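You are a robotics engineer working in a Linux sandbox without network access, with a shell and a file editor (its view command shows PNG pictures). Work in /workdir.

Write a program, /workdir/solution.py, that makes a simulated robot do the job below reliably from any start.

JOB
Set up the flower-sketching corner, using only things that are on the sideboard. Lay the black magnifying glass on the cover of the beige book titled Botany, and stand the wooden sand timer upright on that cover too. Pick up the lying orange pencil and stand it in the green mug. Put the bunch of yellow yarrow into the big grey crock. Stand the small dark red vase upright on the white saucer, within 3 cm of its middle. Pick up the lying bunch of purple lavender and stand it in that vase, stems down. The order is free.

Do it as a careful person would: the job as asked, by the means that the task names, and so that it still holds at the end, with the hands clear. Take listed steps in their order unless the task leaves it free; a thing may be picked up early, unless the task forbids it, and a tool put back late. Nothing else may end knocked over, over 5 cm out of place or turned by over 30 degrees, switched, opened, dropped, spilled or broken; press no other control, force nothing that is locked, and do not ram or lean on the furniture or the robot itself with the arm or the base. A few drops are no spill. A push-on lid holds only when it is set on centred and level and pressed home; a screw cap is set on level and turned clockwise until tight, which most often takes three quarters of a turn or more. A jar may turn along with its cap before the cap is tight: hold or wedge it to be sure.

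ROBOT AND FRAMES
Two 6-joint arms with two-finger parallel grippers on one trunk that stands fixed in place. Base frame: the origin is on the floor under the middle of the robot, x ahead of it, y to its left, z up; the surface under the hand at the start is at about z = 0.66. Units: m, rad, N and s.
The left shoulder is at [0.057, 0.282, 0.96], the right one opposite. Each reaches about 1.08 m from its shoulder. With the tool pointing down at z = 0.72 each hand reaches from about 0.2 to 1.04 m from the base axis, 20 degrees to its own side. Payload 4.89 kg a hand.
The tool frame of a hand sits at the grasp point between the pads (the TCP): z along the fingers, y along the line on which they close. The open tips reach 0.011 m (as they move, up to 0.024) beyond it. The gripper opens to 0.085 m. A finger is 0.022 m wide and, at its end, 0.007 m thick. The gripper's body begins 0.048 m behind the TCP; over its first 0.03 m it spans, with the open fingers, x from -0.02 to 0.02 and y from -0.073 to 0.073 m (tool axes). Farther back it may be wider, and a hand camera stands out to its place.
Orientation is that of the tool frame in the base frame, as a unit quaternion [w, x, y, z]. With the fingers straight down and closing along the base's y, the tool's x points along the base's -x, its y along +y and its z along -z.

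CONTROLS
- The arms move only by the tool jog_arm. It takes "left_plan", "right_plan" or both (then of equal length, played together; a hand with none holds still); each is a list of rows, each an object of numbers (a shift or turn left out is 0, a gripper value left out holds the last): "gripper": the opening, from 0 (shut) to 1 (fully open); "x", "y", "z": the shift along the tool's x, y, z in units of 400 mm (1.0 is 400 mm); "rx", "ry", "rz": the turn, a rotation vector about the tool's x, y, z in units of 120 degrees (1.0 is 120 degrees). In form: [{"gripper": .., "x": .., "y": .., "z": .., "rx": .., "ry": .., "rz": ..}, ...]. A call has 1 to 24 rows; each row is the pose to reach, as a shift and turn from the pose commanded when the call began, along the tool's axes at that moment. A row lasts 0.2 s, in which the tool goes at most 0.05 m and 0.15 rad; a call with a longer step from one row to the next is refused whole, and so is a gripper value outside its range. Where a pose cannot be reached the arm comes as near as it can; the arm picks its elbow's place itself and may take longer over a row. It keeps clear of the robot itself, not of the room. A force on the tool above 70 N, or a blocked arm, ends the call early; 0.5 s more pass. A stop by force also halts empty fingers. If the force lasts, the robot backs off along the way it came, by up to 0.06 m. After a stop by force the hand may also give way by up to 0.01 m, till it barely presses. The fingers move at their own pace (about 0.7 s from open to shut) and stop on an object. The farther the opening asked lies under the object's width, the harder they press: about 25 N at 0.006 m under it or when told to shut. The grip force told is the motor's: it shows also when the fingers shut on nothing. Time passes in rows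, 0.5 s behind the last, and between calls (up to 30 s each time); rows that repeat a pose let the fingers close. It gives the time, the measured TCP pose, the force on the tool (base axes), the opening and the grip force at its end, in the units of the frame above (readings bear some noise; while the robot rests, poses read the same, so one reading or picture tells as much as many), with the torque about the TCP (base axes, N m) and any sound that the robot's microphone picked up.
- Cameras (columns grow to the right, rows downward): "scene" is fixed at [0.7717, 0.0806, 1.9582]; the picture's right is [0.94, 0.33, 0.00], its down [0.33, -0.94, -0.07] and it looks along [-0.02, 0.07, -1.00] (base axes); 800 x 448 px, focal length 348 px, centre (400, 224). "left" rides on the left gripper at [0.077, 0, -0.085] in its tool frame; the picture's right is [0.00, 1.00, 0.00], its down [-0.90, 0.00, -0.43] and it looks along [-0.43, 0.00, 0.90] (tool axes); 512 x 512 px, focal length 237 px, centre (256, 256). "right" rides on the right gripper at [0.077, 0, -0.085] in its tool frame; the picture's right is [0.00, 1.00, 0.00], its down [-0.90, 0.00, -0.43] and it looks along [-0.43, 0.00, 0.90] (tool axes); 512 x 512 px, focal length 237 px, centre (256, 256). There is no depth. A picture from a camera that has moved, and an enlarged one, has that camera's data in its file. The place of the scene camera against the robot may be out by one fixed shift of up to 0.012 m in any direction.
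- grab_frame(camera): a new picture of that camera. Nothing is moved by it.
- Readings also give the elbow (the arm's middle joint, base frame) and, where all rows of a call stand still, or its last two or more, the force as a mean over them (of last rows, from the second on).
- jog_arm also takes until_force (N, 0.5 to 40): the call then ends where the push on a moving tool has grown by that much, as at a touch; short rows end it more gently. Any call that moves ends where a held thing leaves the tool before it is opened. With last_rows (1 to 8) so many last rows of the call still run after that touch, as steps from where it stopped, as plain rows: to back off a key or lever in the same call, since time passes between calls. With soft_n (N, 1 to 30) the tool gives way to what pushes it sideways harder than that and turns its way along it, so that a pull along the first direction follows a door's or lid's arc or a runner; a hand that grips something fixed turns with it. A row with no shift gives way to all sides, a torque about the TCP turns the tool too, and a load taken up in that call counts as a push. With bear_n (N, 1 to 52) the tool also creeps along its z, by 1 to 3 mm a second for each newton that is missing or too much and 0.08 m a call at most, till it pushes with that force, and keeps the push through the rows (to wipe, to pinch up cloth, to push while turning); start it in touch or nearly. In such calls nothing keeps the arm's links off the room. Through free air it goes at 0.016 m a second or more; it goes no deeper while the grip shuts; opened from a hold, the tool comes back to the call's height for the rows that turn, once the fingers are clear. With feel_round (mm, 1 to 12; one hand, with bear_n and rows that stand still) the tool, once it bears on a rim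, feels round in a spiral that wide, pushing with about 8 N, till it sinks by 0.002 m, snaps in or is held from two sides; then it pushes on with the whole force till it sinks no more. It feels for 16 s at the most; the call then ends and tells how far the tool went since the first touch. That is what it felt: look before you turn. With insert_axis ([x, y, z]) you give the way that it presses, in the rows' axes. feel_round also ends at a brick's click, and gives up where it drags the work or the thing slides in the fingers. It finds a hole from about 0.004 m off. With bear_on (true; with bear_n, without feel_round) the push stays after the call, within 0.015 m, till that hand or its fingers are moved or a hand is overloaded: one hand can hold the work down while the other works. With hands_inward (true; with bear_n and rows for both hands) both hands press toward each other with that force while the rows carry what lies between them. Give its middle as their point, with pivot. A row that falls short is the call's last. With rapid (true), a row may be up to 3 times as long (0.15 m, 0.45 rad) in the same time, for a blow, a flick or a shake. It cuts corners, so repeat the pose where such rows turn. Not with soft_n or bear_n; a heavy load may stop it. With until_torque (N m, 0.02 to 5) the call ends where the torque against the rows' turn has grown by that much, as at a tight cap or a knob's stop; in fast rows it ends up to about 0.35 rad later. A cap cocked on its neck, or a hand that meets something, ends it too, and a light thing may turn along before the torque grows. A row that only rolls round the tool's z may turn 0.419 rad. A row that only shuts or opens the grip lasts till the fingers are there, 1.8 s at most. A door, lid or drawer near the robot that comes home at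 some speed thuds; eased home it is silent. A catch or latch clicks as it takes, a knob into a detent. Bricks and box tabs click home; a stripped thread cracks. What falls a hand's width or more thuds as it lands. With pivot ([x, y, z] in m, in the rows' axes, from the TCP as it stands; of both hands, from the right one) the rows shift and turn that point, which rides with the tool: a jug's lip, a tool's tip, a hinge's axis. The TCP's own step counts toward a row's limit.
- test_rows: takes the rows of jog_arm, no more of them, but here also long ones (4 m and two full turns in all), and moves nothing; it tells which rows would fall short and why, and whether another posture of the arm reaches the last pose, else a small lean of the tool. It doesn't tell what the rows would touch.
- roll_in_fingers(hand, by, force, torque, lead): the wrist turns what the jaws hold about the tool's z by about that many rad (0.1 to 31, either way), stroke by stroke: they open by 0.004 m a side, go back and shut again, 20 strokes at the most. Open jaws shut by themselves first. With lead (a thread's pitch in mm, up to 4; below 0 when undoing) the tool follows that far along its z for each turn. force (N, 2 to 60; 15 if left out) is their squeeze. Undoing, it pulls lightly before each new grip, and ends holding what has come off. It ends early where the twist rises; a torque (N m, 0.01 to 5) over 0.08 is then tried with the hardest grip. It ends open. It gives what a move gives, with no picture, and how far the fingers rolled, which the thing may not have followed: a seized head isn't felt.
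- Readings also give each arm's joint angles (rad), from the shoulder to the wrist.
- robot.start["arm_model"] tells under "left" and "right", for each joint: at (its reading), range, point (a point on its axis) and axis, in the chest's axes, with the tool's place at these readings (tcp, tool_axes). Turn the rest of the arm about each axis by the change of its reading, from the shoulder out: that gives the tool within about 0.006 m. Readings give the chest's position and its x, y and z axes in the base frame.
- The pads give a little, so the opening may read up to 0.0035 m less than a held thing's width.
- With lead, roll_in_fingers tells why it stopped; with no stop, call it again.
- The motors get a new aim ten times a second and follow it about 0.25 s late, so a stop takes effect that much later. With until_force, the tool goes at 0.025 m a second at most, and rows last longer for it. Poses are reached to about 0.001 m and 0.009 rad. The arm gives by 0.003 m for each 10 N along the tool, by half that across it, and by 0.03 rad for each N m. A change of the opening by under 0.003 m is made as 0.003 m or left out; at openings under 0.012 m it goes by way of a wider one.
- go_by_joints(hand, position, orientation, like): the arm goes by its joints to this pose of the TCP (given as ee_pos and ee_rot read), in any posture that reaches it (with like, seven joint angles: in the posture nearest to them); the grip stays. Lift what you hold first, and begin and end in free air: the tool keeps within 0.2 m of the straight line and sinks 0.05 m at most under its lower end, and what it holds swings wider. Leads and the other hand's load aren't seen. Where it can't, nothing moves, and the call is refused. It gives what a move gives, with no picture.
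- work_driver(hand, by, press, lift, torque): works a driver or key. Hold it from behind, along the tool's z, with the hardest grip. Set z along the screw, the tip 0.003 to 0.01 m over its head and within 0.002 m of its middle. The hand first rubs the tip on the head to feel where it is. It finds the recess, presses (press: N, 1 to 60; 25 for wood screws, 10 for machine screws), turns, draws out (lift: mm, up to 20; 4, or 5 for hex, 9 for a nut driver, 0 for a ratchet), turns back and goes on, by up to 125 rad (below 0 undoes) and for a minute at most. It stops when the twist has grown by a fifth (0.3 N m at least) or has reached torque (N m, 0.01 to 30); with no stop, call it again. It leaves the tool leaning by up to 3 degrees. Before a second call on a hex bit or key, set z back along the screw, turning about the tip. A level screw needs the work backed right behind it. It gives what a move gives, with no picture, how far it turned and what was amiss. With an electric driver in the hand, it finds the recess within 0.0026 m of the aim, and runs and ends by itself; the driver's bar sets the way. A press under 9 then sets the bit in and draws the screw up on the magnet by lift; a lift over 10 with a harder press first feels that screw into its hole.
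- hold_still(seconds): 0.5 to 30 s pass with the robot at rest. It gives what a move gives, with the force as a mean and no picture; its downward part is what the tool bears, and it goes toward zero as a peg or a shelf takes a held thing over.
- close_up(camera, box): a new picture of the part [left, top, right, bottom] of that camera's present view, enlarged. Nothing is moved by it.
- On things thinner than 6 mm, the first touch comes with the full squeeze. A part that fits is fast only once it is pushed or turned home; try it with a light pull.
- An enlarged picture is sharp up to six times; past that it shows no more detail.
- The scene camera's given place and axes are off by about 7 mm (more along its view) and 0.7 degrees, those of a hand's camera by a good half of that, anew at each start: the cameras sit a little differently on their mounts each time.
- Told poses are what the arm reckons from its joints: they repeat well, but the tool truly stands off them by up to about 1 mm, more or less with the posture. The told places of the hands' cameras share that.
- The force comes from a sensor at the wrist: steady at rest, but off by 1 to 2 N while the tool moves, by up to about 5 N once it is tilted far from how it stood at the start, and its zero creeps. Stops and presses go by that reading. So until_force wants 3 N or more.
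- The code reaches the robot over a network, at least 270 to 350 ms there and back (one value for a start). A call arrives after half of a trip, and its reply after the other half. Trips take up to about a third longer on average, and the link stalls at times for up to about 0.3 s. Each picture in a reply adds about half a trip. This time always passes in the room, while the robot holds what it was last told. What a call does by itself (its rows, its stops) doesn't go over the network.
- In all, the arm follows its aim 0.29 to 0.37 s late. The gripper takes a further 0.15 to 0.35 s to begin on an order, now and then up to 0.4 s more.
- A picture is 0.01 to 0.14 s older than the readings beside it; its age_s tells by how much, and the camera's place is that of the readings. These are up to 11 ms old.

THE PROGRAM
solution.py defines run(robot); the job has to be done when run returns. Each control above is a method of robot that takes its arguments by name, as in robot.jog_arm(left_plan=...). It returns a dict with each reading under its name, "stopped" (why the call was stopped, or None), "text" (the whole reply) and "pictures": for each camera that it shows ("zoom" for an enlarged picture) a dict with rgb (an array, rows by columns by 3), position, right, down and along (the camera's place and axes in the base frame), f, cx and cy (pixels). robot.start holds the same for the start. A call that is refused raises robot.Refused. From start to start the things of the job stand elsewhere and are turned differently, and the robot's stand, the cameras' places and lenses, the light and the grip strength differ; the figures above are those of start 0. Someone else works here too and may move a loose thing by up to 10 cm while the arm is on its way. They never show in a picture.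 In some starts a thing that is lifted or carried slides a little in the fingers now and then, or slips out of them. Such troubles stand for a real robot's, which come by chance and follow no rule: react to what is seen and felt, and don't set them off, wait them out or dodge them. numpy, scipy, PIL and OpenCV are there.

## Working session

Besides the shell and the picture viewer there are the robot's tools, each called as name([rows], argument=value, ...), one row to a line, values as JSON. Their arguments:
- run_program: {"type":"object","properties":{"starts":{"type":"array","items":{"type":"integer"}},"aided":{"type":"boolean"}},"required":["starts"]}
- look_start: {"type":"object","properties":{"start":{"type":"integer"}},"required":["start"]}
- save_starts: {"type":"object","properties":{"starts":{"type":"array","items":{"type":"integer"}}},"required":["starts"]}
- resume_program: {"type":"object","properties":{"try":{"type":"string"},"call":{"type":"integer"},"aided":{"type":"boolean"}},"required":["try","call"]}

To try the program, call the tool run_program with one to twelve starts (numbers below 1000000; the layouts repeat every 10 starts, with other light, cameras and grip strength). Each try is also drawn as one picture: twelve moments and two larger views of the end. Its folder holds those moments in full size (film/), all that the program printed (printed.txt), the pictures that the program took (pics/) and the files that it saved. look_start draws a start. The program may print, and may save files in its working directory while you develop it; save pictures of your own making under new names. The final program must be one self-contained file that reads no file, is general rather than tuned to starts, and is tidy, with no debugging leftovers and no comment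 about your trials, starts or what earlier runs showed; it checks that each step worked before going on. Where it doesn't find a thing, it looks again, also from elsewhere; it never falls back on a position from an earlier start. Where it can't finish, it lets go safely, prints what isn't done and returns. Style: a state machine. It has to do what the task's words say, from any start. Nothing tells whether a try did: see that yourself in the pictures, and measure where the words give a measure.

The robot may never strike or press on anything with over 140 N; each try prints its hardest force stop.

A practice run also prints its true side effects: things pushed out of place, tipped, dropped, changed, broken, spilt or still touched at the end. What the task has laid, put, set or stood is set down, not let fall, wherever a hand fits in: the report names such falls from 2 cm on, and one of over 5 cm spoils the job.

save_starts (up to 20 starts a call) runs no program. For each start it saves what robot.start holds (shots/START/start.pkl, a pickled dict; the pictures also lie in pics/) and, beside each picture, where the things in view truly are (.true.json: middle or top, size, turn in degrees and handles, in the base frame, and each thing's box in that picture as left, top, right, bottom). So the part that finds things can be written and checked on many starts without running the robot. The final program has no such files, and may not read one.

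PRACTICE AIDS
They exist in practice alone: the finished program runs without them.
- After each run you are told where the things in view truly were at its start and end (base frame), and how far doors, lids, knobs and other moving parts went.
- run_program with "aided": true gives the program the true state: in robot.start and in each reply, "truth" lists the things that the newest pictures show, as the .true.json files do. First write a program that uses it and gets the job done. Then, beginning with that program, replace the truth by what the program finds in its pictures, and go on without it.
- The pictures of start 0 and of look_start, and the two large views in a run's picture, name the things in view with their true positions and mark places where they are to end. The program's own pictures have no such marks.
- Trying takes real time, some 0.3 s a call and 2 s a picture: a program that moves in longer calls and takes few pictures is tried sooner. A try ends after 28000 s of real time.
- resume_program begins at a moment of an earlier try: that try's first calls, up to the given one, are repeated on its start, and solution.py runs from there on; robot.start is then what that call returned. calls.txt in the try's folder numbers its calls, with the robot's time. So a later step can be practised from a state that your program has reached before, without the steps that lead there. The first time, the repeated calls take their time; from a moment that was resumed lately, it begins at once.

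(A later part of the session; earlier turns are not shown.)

```bash
cd /workdir; cat src/35_things.py src/40_find.py
```

```text
# ---------------------------------------------------------------- the things
# A standing thing's frame lies under its middle. A lying thing's frame lies on the top under its lower end (the
# magnifier's under its lens), with x along it. The book's frame lies in the middle of its cover, with y along it.

X_AXIS, Y_AXIS = heading(0.0), heading(np.pi / 2)
BOOK_SIZE, BOOK_TOP = np.array([0.171, 0.22]), 0.04
CROCK_HEIGHT, CROCK_RIM, CROCK_MOUTH, CROCK_FLOOR = 0.238, 0.091, 0.074, 0.013
MUG_HEIGHT, MUG_RIM, MUG_FLOOR = 0.095, 0.039, 0.007
VASE_HEIGHT, VASE_LIP, VASE_BELLY, VASE_FLOOR = 0.111, 0.0178, 0.034, 0.005
TIMER_HEIGHT, TIMER_RADIUS = 0.081, 0.017
SAUCER_HEIGHT, SAUCER_RADIUS, SAUCER_FLOOR = 0.018, 0.06, 0.007
LENS_RADIUS, LENS_TO_END = 0.023, 0.081
LENGTH = {"pencil": 0.178, "lavender": 0.207, "yarrow": 0.21}
LEANING_RADIUS = {"pencil": 0.075, "lavender": 0.055, "yarrow": 0.07}
AXIS_HEIGHT = {"pencil": 0.0035, "lavender": 0.008, "yarrow": 0.012}
HEADS = np.array([0.2, 0.0, 0.018])         # the middle of the yarrow's flower heads

BODY = {name: np.array(balls, float) for name, balls in {
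    "magnifier": [(*(0.018 * heading(a)[:2]), 0.004, 0.007) for a in np.arange(0, 6.2, 0.7)]
                 + [(x, 0, 0.004, 0.005) for x in np.arange(0.03, 0.08, 0.012)],
    "timer": [(0, 0, z, 0.02) for z in (0.018, 0.04, 0.063)],
    "vase": [(0, 0, 0.035, 0.035), (0, 0, 0.06, 0.026), (0, 0, 0.094, 0.02)],
    "pencil": [(x, 0, 0.0035, 0.0045) for x in np.linspace(0.004, 0.174, 12)],
    "lavender": [(x, 0, 0.008, 0.007) for x in (0.006, 0.02, 0.034, 0.048)]
                + [(x, 0, 0.012, 0.013) for x in (0.07, 0.09, 0.11, 0.13)]
                + [(x, y, 0.013, 0.014) for x in (0.155, 0.175, 0.195) for y in (-0.012, 0.012)],
    "yarrow": [(x, 0, 0.01, 0.008) for x in (0.007, 0.022, 0.037, 0.052)]
              + [(x, y * x, 0.016, 0.012) for x in (0.08, 0.11, 0.14, 0.165) for y in (-0.14, 0.14)]
              + [(0.193, y, 0.019, 0.018) for y in np.linspace(-0.041, 0.041, 5)],
}.items()}

HOLDER = {"magnifier": "book", "timer": "book", "yarrow": "crock", "vase": "saucer", "lavender": "vase", "pencil": "mug"}
WORDS = {"magnifier": "the magnifying glass lies on the book", "timer": "the sand timer stands on the book",
         "yarrow": "the yarrow is in the crock", "vase": "the vase stands on the saucer",
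         "lavender": "the lavender stands in the vase", "pencil": "the pencil stands in the mug"}


def tubes_of(name, pose):
    """Upright tubes (x, y, inner radius, outer radius, top) that cover a thing."""
    x, y, z = pose.p
    if name in BODY:
        return [(*c[:2], -1, r, c[2] + r) for c, r in zip(pose.apply(BODY[name][:, :3]), BODY[name][:, 3])]
    if name == "book":
        spots = pose.apply([(a, b, 0) for a in (-0.05, 0.05) for b in (-0.075, 0, 0.075)])
        return [(*spot[:2], -1, 0.06, z) for spot in spots]
    return {"crock": [(x, y, CROCK_MOUTH, 0.098, z + CROCK_HEIGHT)],
            "saucer": [(x, y, -1, SAUCER_RADIUS, z + SAUCER_HEIGHT)],
            "mug": [(x, y, MUG_RIM - 0.006, MUG_RIM + 0.002, z + MUG_HEIGHT)]
                   + [(*pose.apply([out, 0, 0])[:2], -1, 0.016, z + 0.085) for out in (0.052, 0.064)]}[name]


@dataclass
class Scene:
    """What is known of the sideboard: where the things are, and tubes that cover whatever else lies on it."""
    board: Board
    things: dict = field(default_factory=dict)
    clutter: list = field(default_factory=list)
    placed: set = field(default_factory=set)

    def tubes(self, without=()):
        tubes = list(self.clutter)
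        for name, pose in self.things.items():
            if name in without:
                continue
            if name in self.placed and name in LENGTH:
                x, y, z = self.things[HOLDER[name]].p
                tubes.append((x, y, -1, LEANING_RADIUS[name], z + LENGTH[name] + 0.005))
            else:
                tubes += tubes_of(name, pose)
        return tubes

    def on_cover(self, points, border=0.0):
        return bool((np.abs(self.things["book"].inverse().apply(points)[..., :2]) < BOOK_SIZE / 2 - border).all())

    def support(self, name, pose):
        """The height of what a thing at that place rests on."""
        middle = pose.apply(BODY[name][:, :3].mean(axis=0))
        if "book" in self.things and self.on_cover(middle):
            return self.things["book"].p[2]
        on_saucer = name not in LENGTH and "saucer" in self.things and gap(middle, self.things["saucer"].p) < 0.035
        return self.board.z + SAUCER_FLOOR * on_saucer

    def rests_in_place(self, name):
        """Whether the magnifier, the timer or the vase is where the job wants it."""
        if name == "vase":
            return gap(self.things[name].p, self.things["saucer"].p) < 0.02
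        return self.on_cover(self.things[name].apply(BODY[name][:, :3]), BODY[name][:, 3].max())


# ---------------------------------------------------------------- finding things
# A feature turns a picture from above, with the size of its pixels, into values from 0 to 1.

def green(rgb, _):
    r, g, b = channels(rgb)
    return ramp(g / (r + 2), 0.74, 0.95) * ramp((g - b) / (g + 10), 0.08, 0.2)


def stem_green(rgb, _):
    r, g, b = channels(rgb)
    return ramp(g / (r + 2), 0.88, 1.0) * ramp((g - b) / (g + 10), 0.12, 0.25) * ramp(g, 190, 140)


def deep_green(rgb, _):
    r, g, b = channels(rgb)
    return ramp((g - np.maximum(r, b)) / (g + 10), 0.05, 0.2)


def purple(rgb, _):
    r, g, b = channels(rgb)
    return ramp((b - g) / (b + 10), 0.06, 0.25) * ramp((r - g) / (b + 10), 0.0, 0.08)


def yellow(rgb, _):
    r, g, _ = channels(rgb)
    return ramp(yellowness(rgb), 0.52, 0.66) * ramp(saturation(rgb), 0.55, 0.72) * ramp(g / (r + 2), 1.0, 0.92)


def beige(rgb, _):
    r, g, b = channels(rgb)
    return ramp(yellowness(rgb), 0.5, 0.62) * ramp(saturation(rgb), 0.62, 0.5) * ramp(r - b, 18, 40) * ramp(g / (r + 2), 1.08, 1.02)


def light_wood(rgb, _):
    tone = yellowness(rgb)
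    return ramp(tone, 0.4, 0.5) * ramp(tone, 0.78, 0.66) * ramp(saturation(rgb), 0.36, 0.48)


def orange(rgb, _):
    return ramp(yellowness(rgb), 0.37, 0.47) * ramp(yellowness(rgb), 0.85, 0.75) * ramp(saturation(rgb), 0.5, 0.65)


def twine(rgb, _):
    tone = yellowness(rgb)
    return ramp(tone, 0.5, 0.62) * ramp(tone, 1.0, 0.88) * ramp(saturation(rgb), 0.25, 0.36)


def colourless(rgb, _):
    return ramp(saturation(rgb), 0.34, 0.2) * ramp(rgb[..., 1], 20, 45)


def white(rgb, step):
    return colourless(rgb, step) * ramp(rgb[..., 1], 90, 150)


def dark_red(rgb, _):
    r, g, _ = channels(rgb)
    return ramp(yellowness(rgb), 0.24, 0.14) * ramp(r / (g + 3), 1.3, 1.8)


def narrow(image, size, step, operation):
    """What is left of the image when light (opening) or dark (closing) parts narrower than size are taken out."""
    return cv2.morphologyEx(image, operation, np.ones((2 * int(size / step / 2) + 1,) * 2, np.uint8))


def dark_line(rgb, step):
    return ramp(rgb[..., 0] / (narrow(rgb[..., 0], 0.014, step, cv2.MORPH_CLOSE) + 4), 0.85, 0.45)


def dark_spot(rgb, step):
    return ramp(rgb[..., 0] / (narrow(rgb[..., 0], 0.045, step, cv2.MORPH_CLOSE) + 4), 0.8, 0.3)


def light_line(rgb, step):
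    lighter = rgb[..., 1] / (narrow(rgb[..., 1], 0.014, step, cv2.MORPH_OPEN) + 4)
    return ramp(lighter, 1.08, 1.35) * ramp(rgb[..., 0] / (rgb[..., 1] + 2), 1.0, 1.12)


def grey_line(rgb, step):
    return ramp(rgb[..., 1] / (narrow(rgb[..., 1], 0.035, step, cv2.MORPH_OPEN) + 4), 1.05, 1.5) * colourless(rgb, step)


def redder(rgb, step):
    """Light wood on a paler ground."""
    r, g, b = channels(blur(rgb, 1))
    tone = (g + b) / (2 * r + 2)
    return ramp(narrow(tone, 0.05, step, cv2.MORPH_CLOSE) - tone, 0.03, 0.1) * ramp(yellowness(rgb), 0.34, 0.42) * ramp(r, 60, 100)


def orientation(image):
    """The gradient with its angle doubled, as a complex number; summed over the channels."""
    x, y = (cv2.Sobel(image, cv2.CV_32F, *order, scale=1 / 8) for order in ((1, 0), (0, 1)))
    return np.atleast_3d((x * x - y * y) + 2j * x * y).sum(axis=2).astype(np.complex64)


def outline(rgb, _):
    edges = orientation(np.log(blur(rgb, 0.8) + 12))
    return edges / (np.abs(edges) + 0.004)


# A shape gives the signed distance of points (x, y) from its border.

def disc(radius):
    return lambda x, y: np.hypot(x, y) - radius


def ring(radius, half):
    return lambda x, y: np.abs(np.hypot(x, y) - radius) - half


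def bar(start, end, half, end_half=None):
    """Runs along x; it may widen toward its end."""
    def distance(x, y):
        width = np.interp(x, [start, end], [half, end_half or half])
        return np.maximum(np.abs(x - (start + end) / 2) - (end - start) / 2, np.abs(y) - width)
    return distance


def joined(*shapes):
    return lambda x, y: np.min([shape(x, y) for shape in shapes], axis=0)


@dataclass(frozen=True)
class Cue:
    """A feature that fills a shape at some height over the thing's frame, and is absent in a margin around it."""
    feature: callable
    height: float
    shape: callable
    margin: float = 0.0
    weight: float = 1.0

    def kernel(self, x, y, step):
        distance = self.shape(x, y).astype(np.float32)
        if self.feature is outline:
            band = np.exp(-(distance / (1.2 * step)) ** 2)
            return np.conj(orientation(distance / step)) * band / band.sum()
        inside = ramp(distance, step / 2, -step / 2)
        around = ramp(distance, self.margin + step / 2, self.margin - step / 2) - inside
        return inside / inside.sum() - around / max(around.sum(), 1)


@dataclass(frozen=True)
class Looks:
    """How a thing looks: cues within `reach` of the point `middle` on its x axis, repeating after `period` degrees.

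    A fit of `least` is enough to tell it from anything else.
    """
    cues: list
    least: float
    reach: float
    middle: float = 0.0
    period: float = 0.0
    step: float = 0.002


COVER = bar(-BOOK_SIZE[0] / 2, BOOK_SIZE[0] / 2, BOOK_SIZE[1] / 2)
TIE = bar(0.012, 0.024, 0.0055)
LOOKS = {
    "crock": Looks([Cue(outline, 0.236, disc(CROCK_MOUTH)), Cue(outline, 0.226, disc(0.092)),
                    Cue(grey_line, 0.236, ring(0.082, 0.007), 0.006), Cue(colourless, 0.03, disc(0.08), weight=0.5)],
                   0.36, 0.1, step=0.003),
    "book": Looks([Cue(beige, 0.0, COVER, 0.02), Cue(outline, 0.0, COVER)], 0.45, 0.165, period=180, step=0.003),
    "saucer": Looks([Cue(white, SAUCER_HEIGHT, disc(SAUCER_RADIUS), 0.01), Cue(outline, SAUCER_HEIGHT, disc(SAUCER_RADIUS))],
                    0.42, 0.075, step=0.003),
    "mug": Looks([Cue(outline, MUG_HEIGHT, disc(MUG_RIM - 0.001)), Cue(colourless, MUG_HEIGHT, disc(0.035), 0.008),
                  Cue(deep_green, 0.02, disc(0.036), weight=0.7), Cue(deep_green, 0.065, bar(0.043, 0.072, 0.007), 0.01, 0.7)],
                 0.39, 0.09, period=360, step=0.003),
    "vase": Looks([Cue(dark_red, 0.035, disc(0.032), 0.008), Cue(dark_spot, VASE_HEIGHT, disc(0.016), 0.004),
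                   Cue(outline, VASE_HEIGHT, disc(VASE_LIP - 0.001))], 0.38, 0.045),
    "timer": Looks([Cue(light_wood, TIMER_HEIGHT, disc(TIMER_RADIUS), 0.005), Cue(outline, TIMER_HEIGHT, disc(TIMER_RADIUS)),
                    Cue(light_wood, 0.005, disc(TIMER_RADIUS), 0.005, 0.4)], 0.42, 0.027),
    "magnifier": Looks([Cue(dark_line, 0.005, ring(LENS_RADIUS - 0.0015, 0.002), 0.005),
                        Cue(dark_line, 0.005, bar(LENS_RADIUS, LENS_TO_END, 0.004), 0.005)], 0.42, 0.062, 0.029, 360),
    "pencil": Looks([Cue(light_line, 0.005, bar(0.003, 0.175, 0.0038), 0.005)], 0.5, 0.098, 0.089, 180),
    "lavender": Looks([Cue(purple, 0.016, bar(0.156, 0.202, 0.022), 0.008), Cue(light_line, 0.012, TIE, 0.006, 0.4),
                       Cue(green, 0.008, joined(bar(0.002, 0.07, 0.004), bar(0.07, 0.1, 0.006, 0.012),
                                                bar(0.1, 0.152, 0.006, 0.015)), 0.007)], 0.45, 0.115, 0.103, 360, 0.003),
    "yarrow": Looks([Cue(yellow, 0.02, bar(0.178, 0.208, 0.05), 0.01, 0.7), Cue(light_line, 0.012, TIE, 0.006, 0.4),
                     Cue(green, 0.01, bar(0.0, 0.06, 0.005), 0.007, 0.7),
                     Cue(green, 0.014, bar(0.06, 0.172, 0.008, 0.038), 0.012, 0.7)], 0.35, 0.135, 0.105, 360, 0.003),
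}
TIMER_ON_COVER = Looks([Cue(redder, TIMER_HEIGHT - 0.003, disc(0.018), 0.008), Cue(outline, TIMER_HEIGHT, disc(TIMER_RADIUS)),
                        Cue(redder, 0.005, disc(TIMER_RADIUS), 0.008, 0.8), Cue(outline, 0.006, disc(TIMER_RADIUS), weight=0.6)],
                       0.39, 0.03)
LOWER_END = {
    "lavender": Looks([Cue(stem_green, 0.0, bar(0.002, 0.07, 0.004), 0.005), Cue(twine, 0.0, TIE, 0.004, 0.6),
                       Cue(outline, 0.0, bar(0.002, 0.07, 0.0042), weight=0.6)], 0.27, 0.045, 0.036, 360, 0.0015),
    "pencil": Looks([Cue(orange, 0.0, bar(0.015, 0.09, 0.0038), 0.004), Cue(outline, 0.0, bar(0.015, 0.09, 0.0038))],
                    0.3, 0.045, 0.052, 360, 0.0015),
}
LOWER_END["yarrow"] = LOWER_END["lavender"]
LOWER_POINTS = np.array([(0.0, 0.0, 0.0), (0.07, 0.0, 0.0)])
HEADS_FROM_ABOVE = Looks([Cue(yellow, 0.0, bar(-0.017, 0.017, 0.053), 0.015)], 0.3, 0.072, period=180, step=0.003)


def looks_of(name, z):
    return TIMER_ON_COVER if name == "timer" and z > SURFACE_HEIGHT + BOOK_TOP / 2 else LOOKS[name]


@dataclass
class Sighting:
    """Where a thing was seen, how well its visible part fits, and how much of it was visible."""
    pose: Pose
    fit: float
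    visible: float


def evidence(feature, views, grid, z):
    """The feature as a mean over the views, the sharper ones counting more, and where any view gives it."""
    total, weights = np.zeros(grid.shape, np.float32), np.zeros(grid.shape, np.float32)
    for view in views:
        rgb, grain = view.flat(grid, z)
        weight = 1 / np.maximum(grain, 0.0015) ** 2
        if weight.any():
            total, weights = total + feature(rgb, grid.step) * weight, weights + weight
    return total / np.maximum(weights, 1), weights > 0


def correlate(values, kernel):
    if np.iscomplexobj(kernel):
        return correlate(values.real, kernel.real) - correlate(values.imag, kernel.imag)
    return cv2.filter2D(np.ascontiguousarray(values), -1, kernel.astype(np.float32), borderType=cv2.BORDER_CONSTANT)


def best_match(looks, views, grid, z, yaws, prior):
    """The best sighting on the grid at one of the yaws; prior(points, yaw) adds to the score of its middle's place."""
    maps = [evidence(cue.feature, views, grid, z + cue.height) for cue in looks.cues]
    shares = np.array([cue.weight for cue in looks.cues]) / sum(cue.weight for cue in looks.cues)
    offsets = Grid(np.zeros(3), (looks.reach,) * 2, grid.step, grid.across).points(0.0)
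    points, best = grid.points(z), None
    for yaw in yaws:
        x, y = offsets @ heading(yaw) + looks.middle, offsets @ heading(yaw + np.pi / 2)
        kernels = [share * cue.kernel(x, y, grid.step) for share, cue in zip(shares, looks.cues)]
        score = sum(correlate(values, kernel) for (values, _), kernel in zip(maps, kernels)) + prior(points, yaw)
        spot = np.unravel_index(np.argmax(score), score.shape)
        if best is None or score[spot] > best[0]:
            best = score[spot], spot, yaw, kernels
    score, spot, yaw, kernels = best
    visible = sum(share * correlate(seen.astype(np.float32), np.abs(kernel) / np.abs(kernel).sum())[spot]
                  for share, (_, seen), kernel in zip(shares, maps, kernels))
    return Sighting(Pose(points[spot] - looks.middle * heading(yaw), turn(yaw * UP)), score / max(visible, 0.3), visible)


def only(allowed):
    return np.where(allowed, 0.0, -9.0)


def distances(points, middle):
    return np.hypot(points[..., 0] - middle[0], points[..., 1] - middle[1])


def within(middle, radius, favoured=0.0):
    """A prior that allows a disc, and prefers a smaller one."""
    return lambda points, _: only(distances(points, middle) < radius) + 0.06 * (distances(points, middle) < favoured)


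def search(looks, views, area, z, prior, yaw=0.0, swing=np.pi):
    """Finds the best match in an area (a grid of any step), within swing of that yaw: first roughly, then finely."""
    spacing, swing = 2.2 * looks.step / looks.reach, min(swing, np.radians(looks.period) / 2)
    grid = replace(area, half=np.add(area.half, looks.reach), step=looks.step)
    found = best_match(looks, views, grid, z, yaw + np.arange(-swing, swing + 1e-6, spacing), prior)
    middle, yaw = found.pose.apply(looks.middle * X_AXIS), azimuth(found.pose.R[:, 0])
    grid = Grid(middle, (looks.reach + 3 * looks.step,) * 2, looks.step / 3)
    yaws = yaw + spacing * np.linspace(-1, 1, 11) if swing else [yaw]
    return best_match(looks, views, grid, z, yaws, within(middle, 3 * looks.step))


def displacement(name, a, b):
    """How far apart two poses put a thing, at the place where they differ most."""
    if name in BODY:
        return float(np.linalg.norm(a.apply(BODY[name][:, :3]) - b.apply(BODY[name][:, :3]), axis=1).max())
    return gap(a.p, b.p)


def find_anywhere(name, views, board, z):
    """Searches the whole top for a thing whose frame lies at height z. Returns its pose, or None."""
    longer = replace(board, ends=(board.ends[0] - 0.1, board.ends[1] + 0.1))
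    found = search(looks_of(name, z), views, board_grid(longer, 1), z, lambda points, _: only(longer.inset(points) > -0.01))
    return found.pose if found.fit > looks_of(name, z).least and found.visible > 0.75 else None


def find_near(name, views, expected, radius=0.13):
    """Searches round an expected pose; less proof is needed that the thing is still right there."""
    looks = looks_of(name, expected.p[2])
    middle = expected.apply(looks.middle * X_AXIS)
    found = search(looks, views, Grid(middle, (radius,) * 2, 1), expected.p[2], within(middle, radius, 0.012),
                   azimuth(expected.R[:, 0]))
    if displacement(name, found.pose, expected) < 0.012:
        return found.pose if found.fit > 0.7 * looks.least and found.visible > 0.4 else None
    return found.pose if found.fit > looks.least and found.visible > 0.75 else None


def match_in_place(name, view, expected, swing):
    looks = looks_of(name, expected.p[2])
    middle = expected.apply(looks.middle * X_AXIS)
    return search(looks, [view], Grid(middle, (0.012, 0.012), 1), expected.p[2], within(middle, 0.012), azimuth(expected.R[:, 0]), swing)


def find_gripped(name, view, before):
    """A bunch's pose after the fingers have closed on it, which may turn it and shift it sideways."""
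    found = match_in_place(name, view, before, 0.4)
    if found.fit < 0.7 * LOOKS[name].least or found.visible < 0.3:
        return before
    middle = LOOKS[name].middle * X_AXIS
    return found.pose.shifted(found.pose.R[:, 0] * ((before.apply(middle) - found.pose.apply(middle)) @ found.pose.R[:, 0]))


def hanging_from_origin(distance):
    """A prior for a place on a thing that may have turned about the origin, and slid a little from that distance."""
    def prior(points, yaw):
        slid = np.abs(points @ heading(yaw) + distance)
        return only((np.abs(points @ heading(yaw + np.pi / 2)) < 0.015) & (slid < 0.035)) - 4 * slid
    return prior


def sight_lower_end(name, view, expected, tool):
    """The lines of sight (eye, rays) to the two LOWER_POINTS of a held thing, or None if the view does not show them."""
    looks, axis = LOWER_END[name], expected.R[:, 0]
    end = expected.apply(AXIS_HEIGHT[name] * UP)
    held_at = end + axis * ((tool.p - end) @ axis)
    frame = Pose(held_at, axes(axis, view.pose.p - held_at) @ axes(X_AXIS, UP))
    middle = frame.inverse().apply(end + looks.middle * axis)
    found = search(looks, [replace(view, pose=frame.inverse() @ view.pose)], Grid(middle, (0.05, 0.09), 1), 0.0,
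                   hanging_from_origin(-middle[0]), 0.0, 1.0)
    if found.fit > looks.least and found.visible > 0.5:
        return view.pose.p, unit((frame @ found.pose).apply(LOWER_POINTS) - view.pose.p)
    return None


def hanging_pose(name, sights, expected, tool):
    """A held thing's pose that agrees best with the lines of sight and with how the pads let it move."""
    points = expected.apply(LOWER_POINTS + AXIS_HEIGHT[name] * UP)
    laws = [[(way / spread, point) for way, spread in zip(tool.R.T, (0.02, 0.005, 0.03))] for point in points]
    for eye, rays in sights:
        aside = unit(np.cross(*rays))
        for law, ray in zip(laws, rays):
            law += [(aside / 0.0006, eye), (np.cross(aside, ray) / (0.005 if name == "lavender" else 0.03), eye)]
    end, upper = (np.linalg.lstsq([way for way, _ in law], [way @ point for way, point in law], rcond=None)[0] for law in laws)
    R = turn_between(expected.R[:, 0], unit(upper - end)) @ expected.R
    return Pose(end - AXIS_HEIGHT[name] * R[:, 2], R)


def find_heads(view, expected):
    """Corrects the held yarrow's pose by a view of its heads from above. Returns it, or None."""
    heads = expected.apply(HEADS)
    found = search(HEADS_FROM_ABOVE, [view], Grid(heads, (0.07, 0.07), 1), heads[2], within(heads, 0.07),
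                   azimuth(expected.R[:, 2]), 0.0)
    return expected.shifted(found.pose.p - heads) if found.fit > HEADS_FROM_ABOVE.least and found.visible > 0.5 else None


def colour_area(feature, view, middle, radius, facing=UP):
    """The area that shows the feature on a disc, in square centimetres."""
    frame = Pose(middle, axes(facing, unit([0.3, 0.8, 0.5])))
    grid = Grid(np.zeros(3), (radius,) * 2, 0.001)
    values, _ = evidence(feature, [replace(view, pose=frame.inverse() @ view.pose)], grid, 0.0)
    return float(values[distances(grid.points(0.0), grid.middle) < radius].sum()) / 100


def shows_in_holder(name, view, holder):
    """Whether the view shows the yarrow, the lavender or the pencil in its holder."""
    if name == "lavender":
        heads = holder.p + 0.185 * UP
        return colour_area(purple, view, heads, 0.055, view.pose.p - heads) > 2.0
    feature, height, radius = {"yarrow": (yellow, CROCK_HEIGHT, CROCK_MOUTH), "pencil": (orange, MUG_HEIGHT, MUG_RIM - 0.008)}[name]
    mouth = holder.p + height * UP
    return unit(view.pose.p - mouth)[2] > 0.5 and colour_area(feature, view, mouth, radius) > 0.8


def find_clutter(views, scene):
    """Tubes that cover what else lies on the top: places that no view shows as wood."""
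    def wooden(rgb, _):
        r, g, _ = channels(rgb)
        return ramp(yellowness(rgb), 0.1, 0.16) * ramp(yellowness(rgb), 0.56, 0.48) * ramp(r / (g + 2), 1.06, 1.15)

    board = scene.board
    grid = board_grid(board, 0.003)
    wood, seen = evidence(wooden, views, grid, board.z + 0.012)
    share = cv2.blur(((wood < 0.25) & seen).astype(np.float32), (9, 9))[4::9, 4::9]
    spots = grid.points(board.z)[4::9, 4::9][share > 0.2]
    known = np.array([tube for name, pose in scene.things.items() for tube in tubes_of(name, pose)]).reshape(-1, 5)
    return [(x, y, -1, 0.022, board.z + 0.04) for x, y, _ in spots[board.inset(spots) > 0.025]
            if (np.hypot(known[:, 0] - x, known[:, 1] - y) - known[:, 3] > 0.03).all()]
```

```bash
cd /workdir; cat src/20_plan.py dev/log.py dev/truth.py dev/mk.sh dev/lg.sh dev/g.sh dev/sum.sh dev/ed.py
```

```text
# ---------------------------------------------------------------- free space

@dataclass
class Board:
    """The sideboard's top: a point on its back edge, the way to the wall, and its extent."""
    origin: np.ndarray
    inward: np.ndarray
    depth: float
    ends: tuple
    z: float

    @property
    def along(self):
        return np.cross(UP, self.inward)

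    def local(self, points):
        offset = np.asarray(points)[..., :2] - self.origin[:2]
        return offset @ self.along[:2], offset @ self.inward[:2]

    def point(self, u, v, height=0.0):
        return at_height(self.origin + u * self.along + v * self.inward, self.z + height)

    def inset(self, points):
        """How far points lie inside the top's edges."""
        u, v = self.local(points)
        return np.min([u - self.ends[0], self.ends[1] - u, v + self.depth, -v], axis=0)


WALL_GAP = 0.024            # between the sideboard's back edge and the wall


class Space:
    """Tells how much room one arm, with what it holds, has in given postures.

    Obstacles are upright tubes (x, y, inner radius, outer radius, top); solid ones have a negative inner radius.
    """

    def __init__(self, board, tubes, arm, other_q, opening, load=None):
        self.board, self.arm = board, arm
        self.tubes = np.reshape(tubes, (-1, 5))
        fingers, hand = finger_balls(opening), hand_balls(opening)
        load = np.zeros((0, 4)) if load is None else load
        self.tool = np.vstack([hand, fingers, load])
        self.body = len(hand)
        self.other, self.other_radii = arm_balls(other(arm), other_q, 0.07)
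        self.other_radii[:LINK_BALLS] += 0.015

    def clearance(self, centres, radii):
        """Each ball's distance from the wall and the things on the sideboard."""
        room = WALL_GAP - self.board.local(centres)[1] - radii
        if len(self.tubes):
            x, y, inner, outer, top = self.tubes.T
            low = centres[..., 2] - radii < top.max() + 0.06
            near = centres[low]
            out = np.hypot(near[:, :1] - x, near[:, 1:2] - y)
            aside, above = np.maximum(out - outer, inner - out), near[:, 2:] - top
            distance = np.hypot(np.maximum(aside, 0), np.maximum(above, 0)) + np.minimum(np.maximum(aside, above), 0)
            room[low] = np.minimum(room[low], distance.min(axis=1) - np.broadcast_to(radii, low.shape)[low])
        return room

    @staticmethod
    def _apart(a, a_radii, b, b_radii):
        square = (a ** 2).sum(-1)[..., None] + (b ** 2).sum(-1)[..., None, :] - 2 * a @ np.swapaxes(b, -1, -2)
        return (np.sqrt(np.maximum(square, 0)) - a_radii[:, None] - b_radii).min(axis=(-1, -2))

    def hand_room(self, p, R, touching=False):
        """Room of the hand alone. When touching, the pads and the load may meet the top."""
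        centres, radii = np.einsum("nij,mj->nmi", R, self.tool[:, :3]) + p[:, None], self.tool[:, 3]
        height = centres[..., 2] - radii - self.board.z
        height = height[:, :self.body] + 0.006 if touching else height
        room = np.minimum(self.clearance(centres, radii), beam_distance(centres) - radii - 0.01)
        return np.minimum(room.min(axis=1), height.min(axis=1)), centres

    def room(self, q, touching=False):
        """The least distance from anything, for each row of joint angles."""
        q = np.atleast_2d(q)
        valid = ~np.isnan(q).any(axis=1)
        result = np.full(len(q), -1.0)
        if not valid.any():
            return result
        chain = arm_chain(self.arm, q[valid])
        room, tool = self.hand_room(chain["p"], chain["R"], touching)
        links, radii = link_balls(self.arm, chain)
        moving, sizes = links[:, BASE_BALLS:], radii[BASE_BALLS:]
        outer = np.concatenate([links[:, MID_BALLS + 4:], tool], axis=1)
        outer_radii = np.concatenate([radii[MID_BALLS + 4:], self.tool[:, 3]])
        result[valid] = np.min([
            room, self.clearance(moving, sizes).min(axis=1) - 0.008,
            (moving[..., 2] - sizes).min(axis=1) - self.board.z - 0.01,
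            (beam_distance(moving) - sizes).min(axis=1) - 0.01,
            self._apart(outer, outer_radii, links[:, :INNER_BALLS], radii[:INNER_BALLS]) - 0.005,
            self._apart(tool, self.tool[:, 3], links[:, INNER_BALLS:MID_BALLS], radii[INNER_BALLS:MID_BALLS]),
            self._apart(moving, sizes, self.other, self.other_radii) - 0.012,
            self._apart(tool, self.tool[:, 3], self.other, self.other_radii) - 0.008], axis=0)
        return result

    def track(self, poses, flip, touching=False):
        """Joint angles along the poses and the least room on the way; no room where a joint would jump."""
        q = joints_for(self.arm, poses, flip)
        if np.isnan(q).any() or (len(q) > 1 and np.abs(np.diff(q, axis=0)).max() > 0.35):
            return q, -1.0
        return q, float(self.room(q, touching).min())

    def route(self, start, goal, rng, upright=None, inset=-np.inf, margin=0.02):
        """Corners of a free way in joint space, or None.

        Upright is a tool direction that has to keep pointing up; the tool stays by inset inside the top's edges.
        """
        ends = np.array([start, goal])
        end_room = self.room(ends) - 0.002
        end_points = arm_chain(self.arm, ends)["p"]
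        inset = min(inset, self.board.inset(end_points).min() - 0.015)

        def free(a, b):
            q = joint_line(a, b, 0.025)
            chain = arm_chain(self.arm, q)
            away = np.linalg.norm(chain["p"][:, None] - end_points, axis=2)
            needed = np.minimum(margin, (end_room + 0.2 * np.maximum(away - 0.02, 0)).min(axis=1))
            if upright is not None and (chain["R"] @ upright)[:, 2].min() < 0.96:
                return False
            if a[4] * b[4] < 0 and not flip_allowed(chain["p"]):
                return False
            if not self._over_board(chain["p"]).all() or self.board.inset(chain["p"]).min() < inset:
                return False
            return all((self.room(q[k::4]) >= needed[k::4]).all() for k in range(min(4, len(q))))

        if free(start, goal):
            return [start, goal]
        trees = [[(start, None)], [(goal, None)]]
        for attempt in range(260):
            via = self._sample(ends, attempt, rng, upright)
            if via is None or self.room(via)[0] < margin:
                continue
            joined = [self._connect(tree, via, free) for tree in trees]
            if all(joined):
                return shortened(branch(trees[0])[::-1] + branch(trees[1])[1:], free)
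        return None

    def _over_board(self, points):
        """Keeps the hand away from the parts of the room that were not looked at."""
        u, v = self.board.local(points)
        near = (u > self.board.ends[0] - 0.05) & (u < self.board.ends[1] - 0.1) & (v > -self.board.depth - 0.15)
        return (near | (points[:, 2] > 1.05) | (np.hypot(points[:, 0], points[:, 1]) < 0.62)) & (points[:, 0] > 0.1)

    def _sample(self, ends, attempt, rng, upright):
        """A posture to try as a corner: first straight above the ends, then ever farther afield."""
        if attempt < 6:
            q = ends[attempt % 2]
            pose = tool_poses(self.arm, q)[0]
            pose = pose.shifted((0.07 * UP - 0.03 * self.board.inward) * (1 + attempt // 2))
        elif upright is not None or attempt % 3 == 0:
            q = ends[rng.integers(2)]
            a, b = arm_chain(self.arm, ends)["p"]
            place = a + rng.random() * (b - a) + rng.normal(0, 0.07, 3) + rng.uniform(0, 0.2) * UP
            pose = Pose(place, turn(UP * rng.normal(0, 0.8)) @ tool_poses(self.arm, q)[0].R)
        else:
            q = ends[0] + rng.random(6) * (ends[1] - ends[0]) + rng.normal(0, 0.2 + attempt / 500, 6)
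            q = np.clip(q - [0, rng.uniform(0, 0.4), 0, 0, 0, 0], JOINT_LOW, JOINT_HIGH)
            same_posture = ends[0, 4] * ends[1, 4] > 0
            return None if abs(q[4]) < 0.4 or (same_posture and q[4] * ends[0, 4] < 0) else q
        q = joints_for(self.arm, [pose], np.sign(q[4]))[0]
        return None if np.isnan(q).any() else q

    @staticmethod
    def _connect(tree, via, free):
        for node in sorted(tree, key=lambda node: np.abs(node[0] - via).sum())[:3]:
            if free(node[0], via):
                tree.append((via, node))
                return True
        return False


def flip_allowed(points):
    """A change of the wrist's posture has to keep the tool near the straight line and not let it sink."""
    straight = np.linspace(points[0], points[-1], len(points))
    return (np.linalg.norm(points - straight, axis=1).max() < 0.18
            and points[:, 2].min() > min(points[0, 2], points[-1, 2]) - 0.04)


def branch(tree):
    corners, node = [], tree[-1]
    while node:
        corners.append(node[0])
        node = node[1]
    return corners


def shortened(corners, free):
    kept, index = [corners[0]], 0
    while index < len(corners) - 1:
        index = next(k for k in range(len(corners) - 1, index, -1) if k == index + 1 or free(corners[index], corners[k]))
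        kept.append(corners[index])
    return kept




# ---- development hooks
import pickle, time, builtins, traceback
np.set_printoptions(precision=4,suppress=True,linewidth=170)
_LOG=open('log.txt','w'); _DUMP=open('views.pkl','wb'); TRUTH={}; JOB=[None]; STATE=['']; _N=[0]; _SAID=[]
def log(*a):
    t=JOB[0].rig.reading.get('time_s',0) if JOB[0] else 0
    _LOG.write(f'{t:6.1f} '+' '.join(map(str,a))+'\n'); _LOG.flush()
def print(*a): log('SAY',*a); _SAID.append(' '.join(map(str,a))[:70])
def _truth(r):
    if 'truth' in r:
        t=r['truth']; t=t['things'] if isinstance(t,dict) else t
        for x in t: TRUTH[x['name']+('/top' if 'top' in x else '')]=x
class Spy:
    def __init__(s,r): s._r=r; s.start=r.start; s.Refused=r.Refused; _truth(r.start); s.n=0
    def __getattr__(s,n):
        f=getattr(s._r,n)
        def g(**k):
            s.n+=1; r=f(**k); _truth(r)
            odd=[x[:x.find(';')][:110] for x in r['text'].split('\n') if x and not x.startswith(('left','right','chest','time_s'))]
            if odd and n not in('grab_frame','close_up'): log('   ODD',s.n,n,odd)
            return r
        return g
_view_of=Rig.view_of
def view_of(s,camera,picture):
    v=_view_of(s,camera,picture); j=JOB[0]; t=j.transfer if j else None; v.index=_N[0]; _N[0]+=1
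    pickle.dump(dict(camera=camera,picture={k:(cv2.imencode('.png',np.asarray(x,np.uint8))[1] if k=='rgb' else x) for k,x in picture.items()},reading={k:x for k,x in s.reading.items() if k not in('pictures','truth','arm_model')},truth=dict(TRUTH),state=STATE[0],name=t and t.name,arm=t and t.arm,holding=j and list(j.held),hold=t and t.hold,grasp=t and (t.grasp.p,t.grasp.R),error=dict(s.camera_error),things=j and j.scene and {k:(x.p,x.R) for k,x in j.scene.things.items()}),_DUMP); _DUMP.flush()
    return v
Rig.view_of=view_of
_search=search
def search(looks,views,*a,**k):
    f=_search(looks,views,*a,**k); n=[k for d in(LOOKS,{"timer2":TIMER_ON_COVER,"end":LOWER_END['lavender'],'pend':LOWER_END['pencil'],'heads':HEADS_FROM_ABOVE}) for k,v in d.items() if v is looks]
    log('    see',n[0] if n else '?',f'#{_N[0]-1}x{len(views)} {f.fit:.2f}/{f.visible:.2f}',f.pose.p.round(3),round(np.degrees(azimuth(f.pose.R[:,0]))),inspect.stack()[1].function); return f
import inspect
_hang=hanging_pose
def hanging_pose(name,sights,expected,tool):
    P=_hang(name,sights,expected,tool); log('    hang',len(sights),'shift in tool',((P.p-expected.p)@tool.R*1000).round(1),'turn',round(np.degrees(np.arccos(min(1,P.R[:,0]@expected.R[:,0]))),1),'eyes',[(round(np.degrees(azimuth(e-P.p))),round(np.linalg.norm(e-P.p),2)) for e,_ in sights]); return P
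_area=colour_area
def colour_area(f,v,*a):
    x=_area(f,v,*a); log('    area',f.__name__,v.camera,f'#{_N[0]-1}',round(x,1)); return x
_so=Rig.set_opening
def _set(s,arm,w):
    r=_so(s,arm,w)
    if STATE[0] not in('approach','survey'): log(f'    grip {arm[0]} {w*1000:.1f}: {s.opening(arm)*1000:.1f}/{s.squeeze(arm):.1f}')
    return r
Rig.set_opening=_set
def _spy(c,n,show):
    f=getattr(c,n)
    def g(s,*a,**k): r=f(s,*a,**k); log('   ',n,show(s,r,*a)); return r
    setattr(c,n,g)
_spy(Skills,'lower',lambda s,r,arm,*a:(round(r,4),s.rig.force(arm),s.rig.opening(arm),s.rig.squeeze(arm)))
_spy(Skills,'holds',lambda s,r,arm:(r,s.rig.opening(arm),s.rig.squeeze(arm)))
_spy(Skills,'feel_for_top',lambda s,r,arm,p,g:round(r.p[2]-p.p[2],4))
_spy(Skills,'aim_camera',lambda s,r,*a:r)
def _wrap(n):
    f=getattr(Job,n)
    def g(s):
        STATE[0]=n; t=s.transfer; t0=time.process_time(); log(n.upper(),t and t.name,'call',s.rig.robot.n)
        try: return f(s)
        finally:
            t=s.transfer
            x=[k for k,v in NAMES.items() if t and v==t.name]; x=TRUTH.get(x[0]) if x else None
            if n in('choose','hand_over') and t: log('  plan',t.hold,t.arm,'flip',np.sign(t.q_hover[4]),'cost',round(t.cost,1),'lean',round(np.degrees(np.arccos(min(1,-t.grasp.R[2,2])))),'side',np.sign(t.grasp.R[0,0]),'down',t.set_down.pose.p,f'cpu {time.process_time()-t0:.1f}')
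            elif x or time.process_time()-t0>3: log('  end',n,x and (x['centre'],x['yaw'],x['tilt']),f'cpu {time.process_time()-t0:.1f}')
            if n=='survey' and s.scene: log('board',s.scene.board,'clutter',len(s.scene.clutter)); pickle.dump([dict(vars(s.scene.board)),s.scene.clutter],open('scene.pkl','wb'))
    setattr(Job,n,g)
for _s in State:
    if _s is not State.DONE: _wrap(_s.name.lower())
def run(robot):
    JOB[0]=Job(Spy(robot))
    try: JOB[0].run()
    except Exception: log(traceback.format_exc()); builtins.print('CRASH',traceback.format_exc()[-300:]); pass
    finally: builtins.print(' | '.join(_SAID)[:500])
NAMES={'magnifying glass':'magnifier','botany book':'book','sand timer':'timer','pencil':'pencil','mug':'mug','yarrow bunch':'yarrow','stoneware crock':'crock','glazed vase':'vase','saucer':'saucer','lavender bunch':'lavender'}
def truth_poses(things):
    out={}
    for t in things:
        n=NAMES.get(t['name'])
        if n is None: continue
        yaw=np.radians(t['yaw']); R=turn(yaw*UP)
        if n=='mug':
            if 'top' in t: out[n]=Pose(at_height(t['top'],.66),R)
            elif n not in out: out[n]=Pose(at_height(t['centre'],.66)-.018*R[:,0],R)
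            continue
        c=np.array(t['centre']); f=at_height(c,t['foot_top_z'][0])
        if n=='book': out[n]=Pose(at_height(c,.7),R)
        elif n=='pencil': R=turn((yaw+np.pi/2)*UP); out[n]=Pose(at_height(c,.66)-.089*R[:,0],R)
        elif n in LENGTH: out[n]=Pose(at_height(c,.66)-LENGTH[n]/2*R[:,0],R)
        elif n=='magnifier': R=turn((yaw+MAGFLIP)*UP); out[n]=Pose(f-.029*R[:,0],R)
        else: out[n]=Pose(f,np.eye(3))
    return out
MAGFLIP=0
#!/bin/bash
cd /workdir; cat src/*.py > dev/core.py; [ -n "$1" ] && cat dev/core.py "$@" > solution.py; true
#!/bin/bash
# compact log: lg.sh RUN [from] [to]
awk -v a=${2:-0} -v b=${3:-99999} '$1+0>=a && $1+0<=b' /workdir/runs/$1/log.txt | grep -v -e 'aim_camera True' -e 'holds (True' -e 'as much as was asked' -e ' board ' | sed -e 's/np.float64//g' -e 's/array//g' -e 's/  */ /g' | cut -c1-${W:-170}
#!/bin/bash
# g.sh RUN PATTERN SECONDS [nth]
t=$(grep "$2" /workdir/runs/$1/log.txt | sed -n "${4:-1}p" | awk '{print $1}')
awk -v a=$t -v d=$3 '$1+0>=a && $1+0<=a+d' /workdir/runs/$1/log.txt | grep -v -e aim_cam -e "${X:-zzz}" | sed -e 's/np.float64//g' -e 's/  */ /g' -e 's/cpu.*//' -e 's/array//g' -e 's/: the force on the tool changed by as much as was asked//' -e 's/; the commanded.*//' -e 's/the held thing left the tool/LEFT/' -e 's/jog_arm //' | cut -c1-${W:-120}; echo
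#!/bin/bash
# one paragraph per start of a batch
for d in /workdir/runs/$1_*; do r=$(basename $d); echo -n "${r#*start}: "; W=400 /workdir/dev/lg.sh $r | grep -e SAY -e 'ODD' -e 'hang ' -e ' lower ' -e 'holds' -e Traceback | grep -v 'row 1 .*left the tool' | sed -E -e 's/^ ?[0-9.]+ (lower|hang)/\1/' -e 's/lower \(\(([-0-9.]+)\).*/L\1/' -e 's/hang ([0-9]) shift in tool \[ ?([^]]*)\] turn ([0-9.]+) eyes.*/H\1[\2]\3/' -e "s/jog_arm //" -e 's/stopped in row/row/' -e 's/; the commanded.*//' -e 's/the held thing left the tool/LEFT/' | cut -c1-90 | tr '\n' ' '; echo; done
def sub(path,a,b,n=1):
    path='/workdir/src/'+path if '/' not in path else path
    s=open(path).read(); assert s.count(a)>=1,(path,a); open(path,'w').write(s.replace(a,b) if n==0 else s.replace(a,b,n))
def between(path,a,b,new):
    path='/workdir/src/'+path if '/' not in path else path
    s=open(path).read(); i=s.index(a); j=s.index(b,i); open(path,'w').write(s[:i]+new+s[j:])
```

```bash
cd /workdir; bash dev/g.sh 029_start40 'GRASP yarrow' 60 1; ls runs/029_start40 runs/029_start40/pics | head -120 | tr '\n' ' '; cat dev/dv.py dev/ds.py
```

```text
 182.2 end approach ([0.435, 0.211, 0.678], -49.0, 1) 
 182.2 GRASP yarrow call 69
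 184.1 see yarrow #26x1 0.03/0.81 [0.364 0.284 0.66 ] -56 match_in_place
 184.1 end grasp ([0.415, 0.173, 0.678], -59.0, 1) 
 184.1 SAY grasp: the yarrow has been moved
 184.1 RECOVER yarrow call 71
 186.1 grip l 74.5: 74.5/0.1
 186.1 end recover ([0.415, 0.173, 0.678], -59.0, 1) 
 186.1 SEARCH yarrow call 72
 192.8 see yarrow #30x4 0.45/1.00 [0.36 0.26 0.66] -58 find_anywhere
 192.8 end search ([0.415, 0.173, 0.678], -59.0, 1) 
 192.8 CHOOSE yarrow call 78
 192.8 plan stems left flip 1.0 cost 1.7 lean 10 side -1.0 down [0.5497 0.0613 0.8817] 
 192.8 APPROACH yarrow call 78
 224.7 see yarrow #31x1 0.48/0.99 [0.359 0.26 0.66 ] -57 find_near
 227.8 end approach ([0.415, 0.173, 0.678], -59.0, 1) 
 227.8 GRASP yarrow call 83
 229.7 see yarrow #32x1 0.53/0.90 [0.359 0.26 0.66 ] -58 match_in_place
 233.7 ODD 87 ['stopped in row 7 (left hand)']
 237.2 feel_for_top 0.0008
 237.2 see yarrow #33x1 0.59/0.64 [0.359 0.26 0.66 ] -57 match_in_place
 240.2 grip l 52.0: 54.8/10.1
 240.2 see yarrow #34x1 0.56/0.61 [0.347 0.251 0.66 ] -50 match_in_place
 240.2 holds (True, 0.0548, 10.1)

runs/029_start40: calls.txt film film.png log.txt pics printed.txt scene.pkl solution.py views.pkl  runs/029_start40/pics: 000_left.json 000_left.png 000_right.json 000_right.png 000_scene.json 000_scene.png 004_left.json 004_left.png 007_left.json 007_left.png 009_left.json 009_left.png 015_right.json 015_right.png 018_right.json 018_right.png 020_right.json 020_right.png 023_scene.json 023_scene.png 024_zoom.json 024_zoom.png 025_zoom.json 025_zoom.png 026_zoom.json 026_zoom.png 031_right.json 031_right.png 035_right.json 035_right.png 040_right.json 040_right.png 047_right.json 047_right.png 052_right.json 052_right.png 056_right.json 056_right.png 060_right.json 060_right.png 063_right.json 063_right.png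 066_right.json 066_right.png 072_right.json 072_right.png 077_right.json 077_right.png 080_right.json 080_right.png 086_left.json 086_left.png 090_left.json 090_left.png 095_scene.json 095_scene.png 096_zoom.json 096_zoom.png 097_zoom.json 097_zoom.png 098_zoom.json 098_zoom.png 103_left.json 103_left.png 106_left.json 106_left.png 111_left.json 111_left.png 113_left.json 113_left.png 126_scene.json 126_scene.png 127_zoom.json 127_zoom.png 128_zoom.json 128_zoom.png 129_zoom.json 129_zoom.png 134_left.json 134_left.png 137_left.json 137_left.png 142_left.json 142_left.png 144_left.json 144_left.png 155_scene.json 155_scene.png 156_zoom.json 156_zoom.png 157_zoom.json 157_zoom.png 158_zoom.json 158_zoom.png 163_left.json 163_left.png 166_left.json 166_left.png 170_left.json 170_left.png 173_left.json 173_left.png 185_scene.json 185_scene.png 186_zoom.json 186_zoom.png 187_zoom.json 187_zoom.png import sys; sys.path.insert(0,'/workdir/dev')
from core import *
import pickle,time,json,glob
exec(open('/workdir/dev/truth.py').read())
np.set_printoptions(precision=4,suppress=True,linewidth=170)
def records(run):
    out=[]
    with open(f'/workdir/runs/{run}/views.pkl','rb') as f:
        while True:
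            try: r=pickle.load(f)
            except EOFError: return out
            r['picture']['rgb']=cv2.imdecode(r['picture']['rgb'],1); out.append(r)
def view_of(r,error=None):
    class R: start=r['reading']
    rig=Rig(R); rig.camera_error=r['error'] if error is None else error
    return rig.view_of(r['camera'],r['picture'])
def montage(ims,cols,size=None,path='/workdir/dev/o.png'):
    size=size or ims[0].shape[1::-1]; ims=[np.clip(i,0,255).astype('u1') for i in ims]; ims=[np.dstack([i]*3) if i.ndim==2 else i for i in ims]
    out=[]
    for i in ims:
        k=min(size[0]/i.shape[1],size[1]/i.shape[0]); i=cv2.resize(i,None,fx=k,fy=k,interpolation=cv2.INTER_AREA if k<1 else cv2.INTER_CUBIC)[:size[1],:size[0]]
        o=np.zeros((size[1],size[0],3),'u1'); o[:i.shape[0],:i.shape[1]]=i; out.append(o)
    out+=[out[0]*0]*(-len(out)%cols)
    cv2.imwrite(path,np.vstack([np.hstack(out[k:k+cols]) for k in range(0,len(out),cols)])[...,::-1])
exec(open('/workdir/dev/dv.py').read())
import os
def dataset(run):
    R=records(run); p=f'/tmp/cal/{run}.pkl'
    err=pickle.load(open(p,'rb')) if os.path.exists(p) else R[-1]['error']
    for r in R: r['err']=err
    return R
def V(r):
    if 'view' not in r: r['view']=view_of(r,r['err'])
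    return r['view']
def T(r): return truth_poses(r['truth'].values())
```

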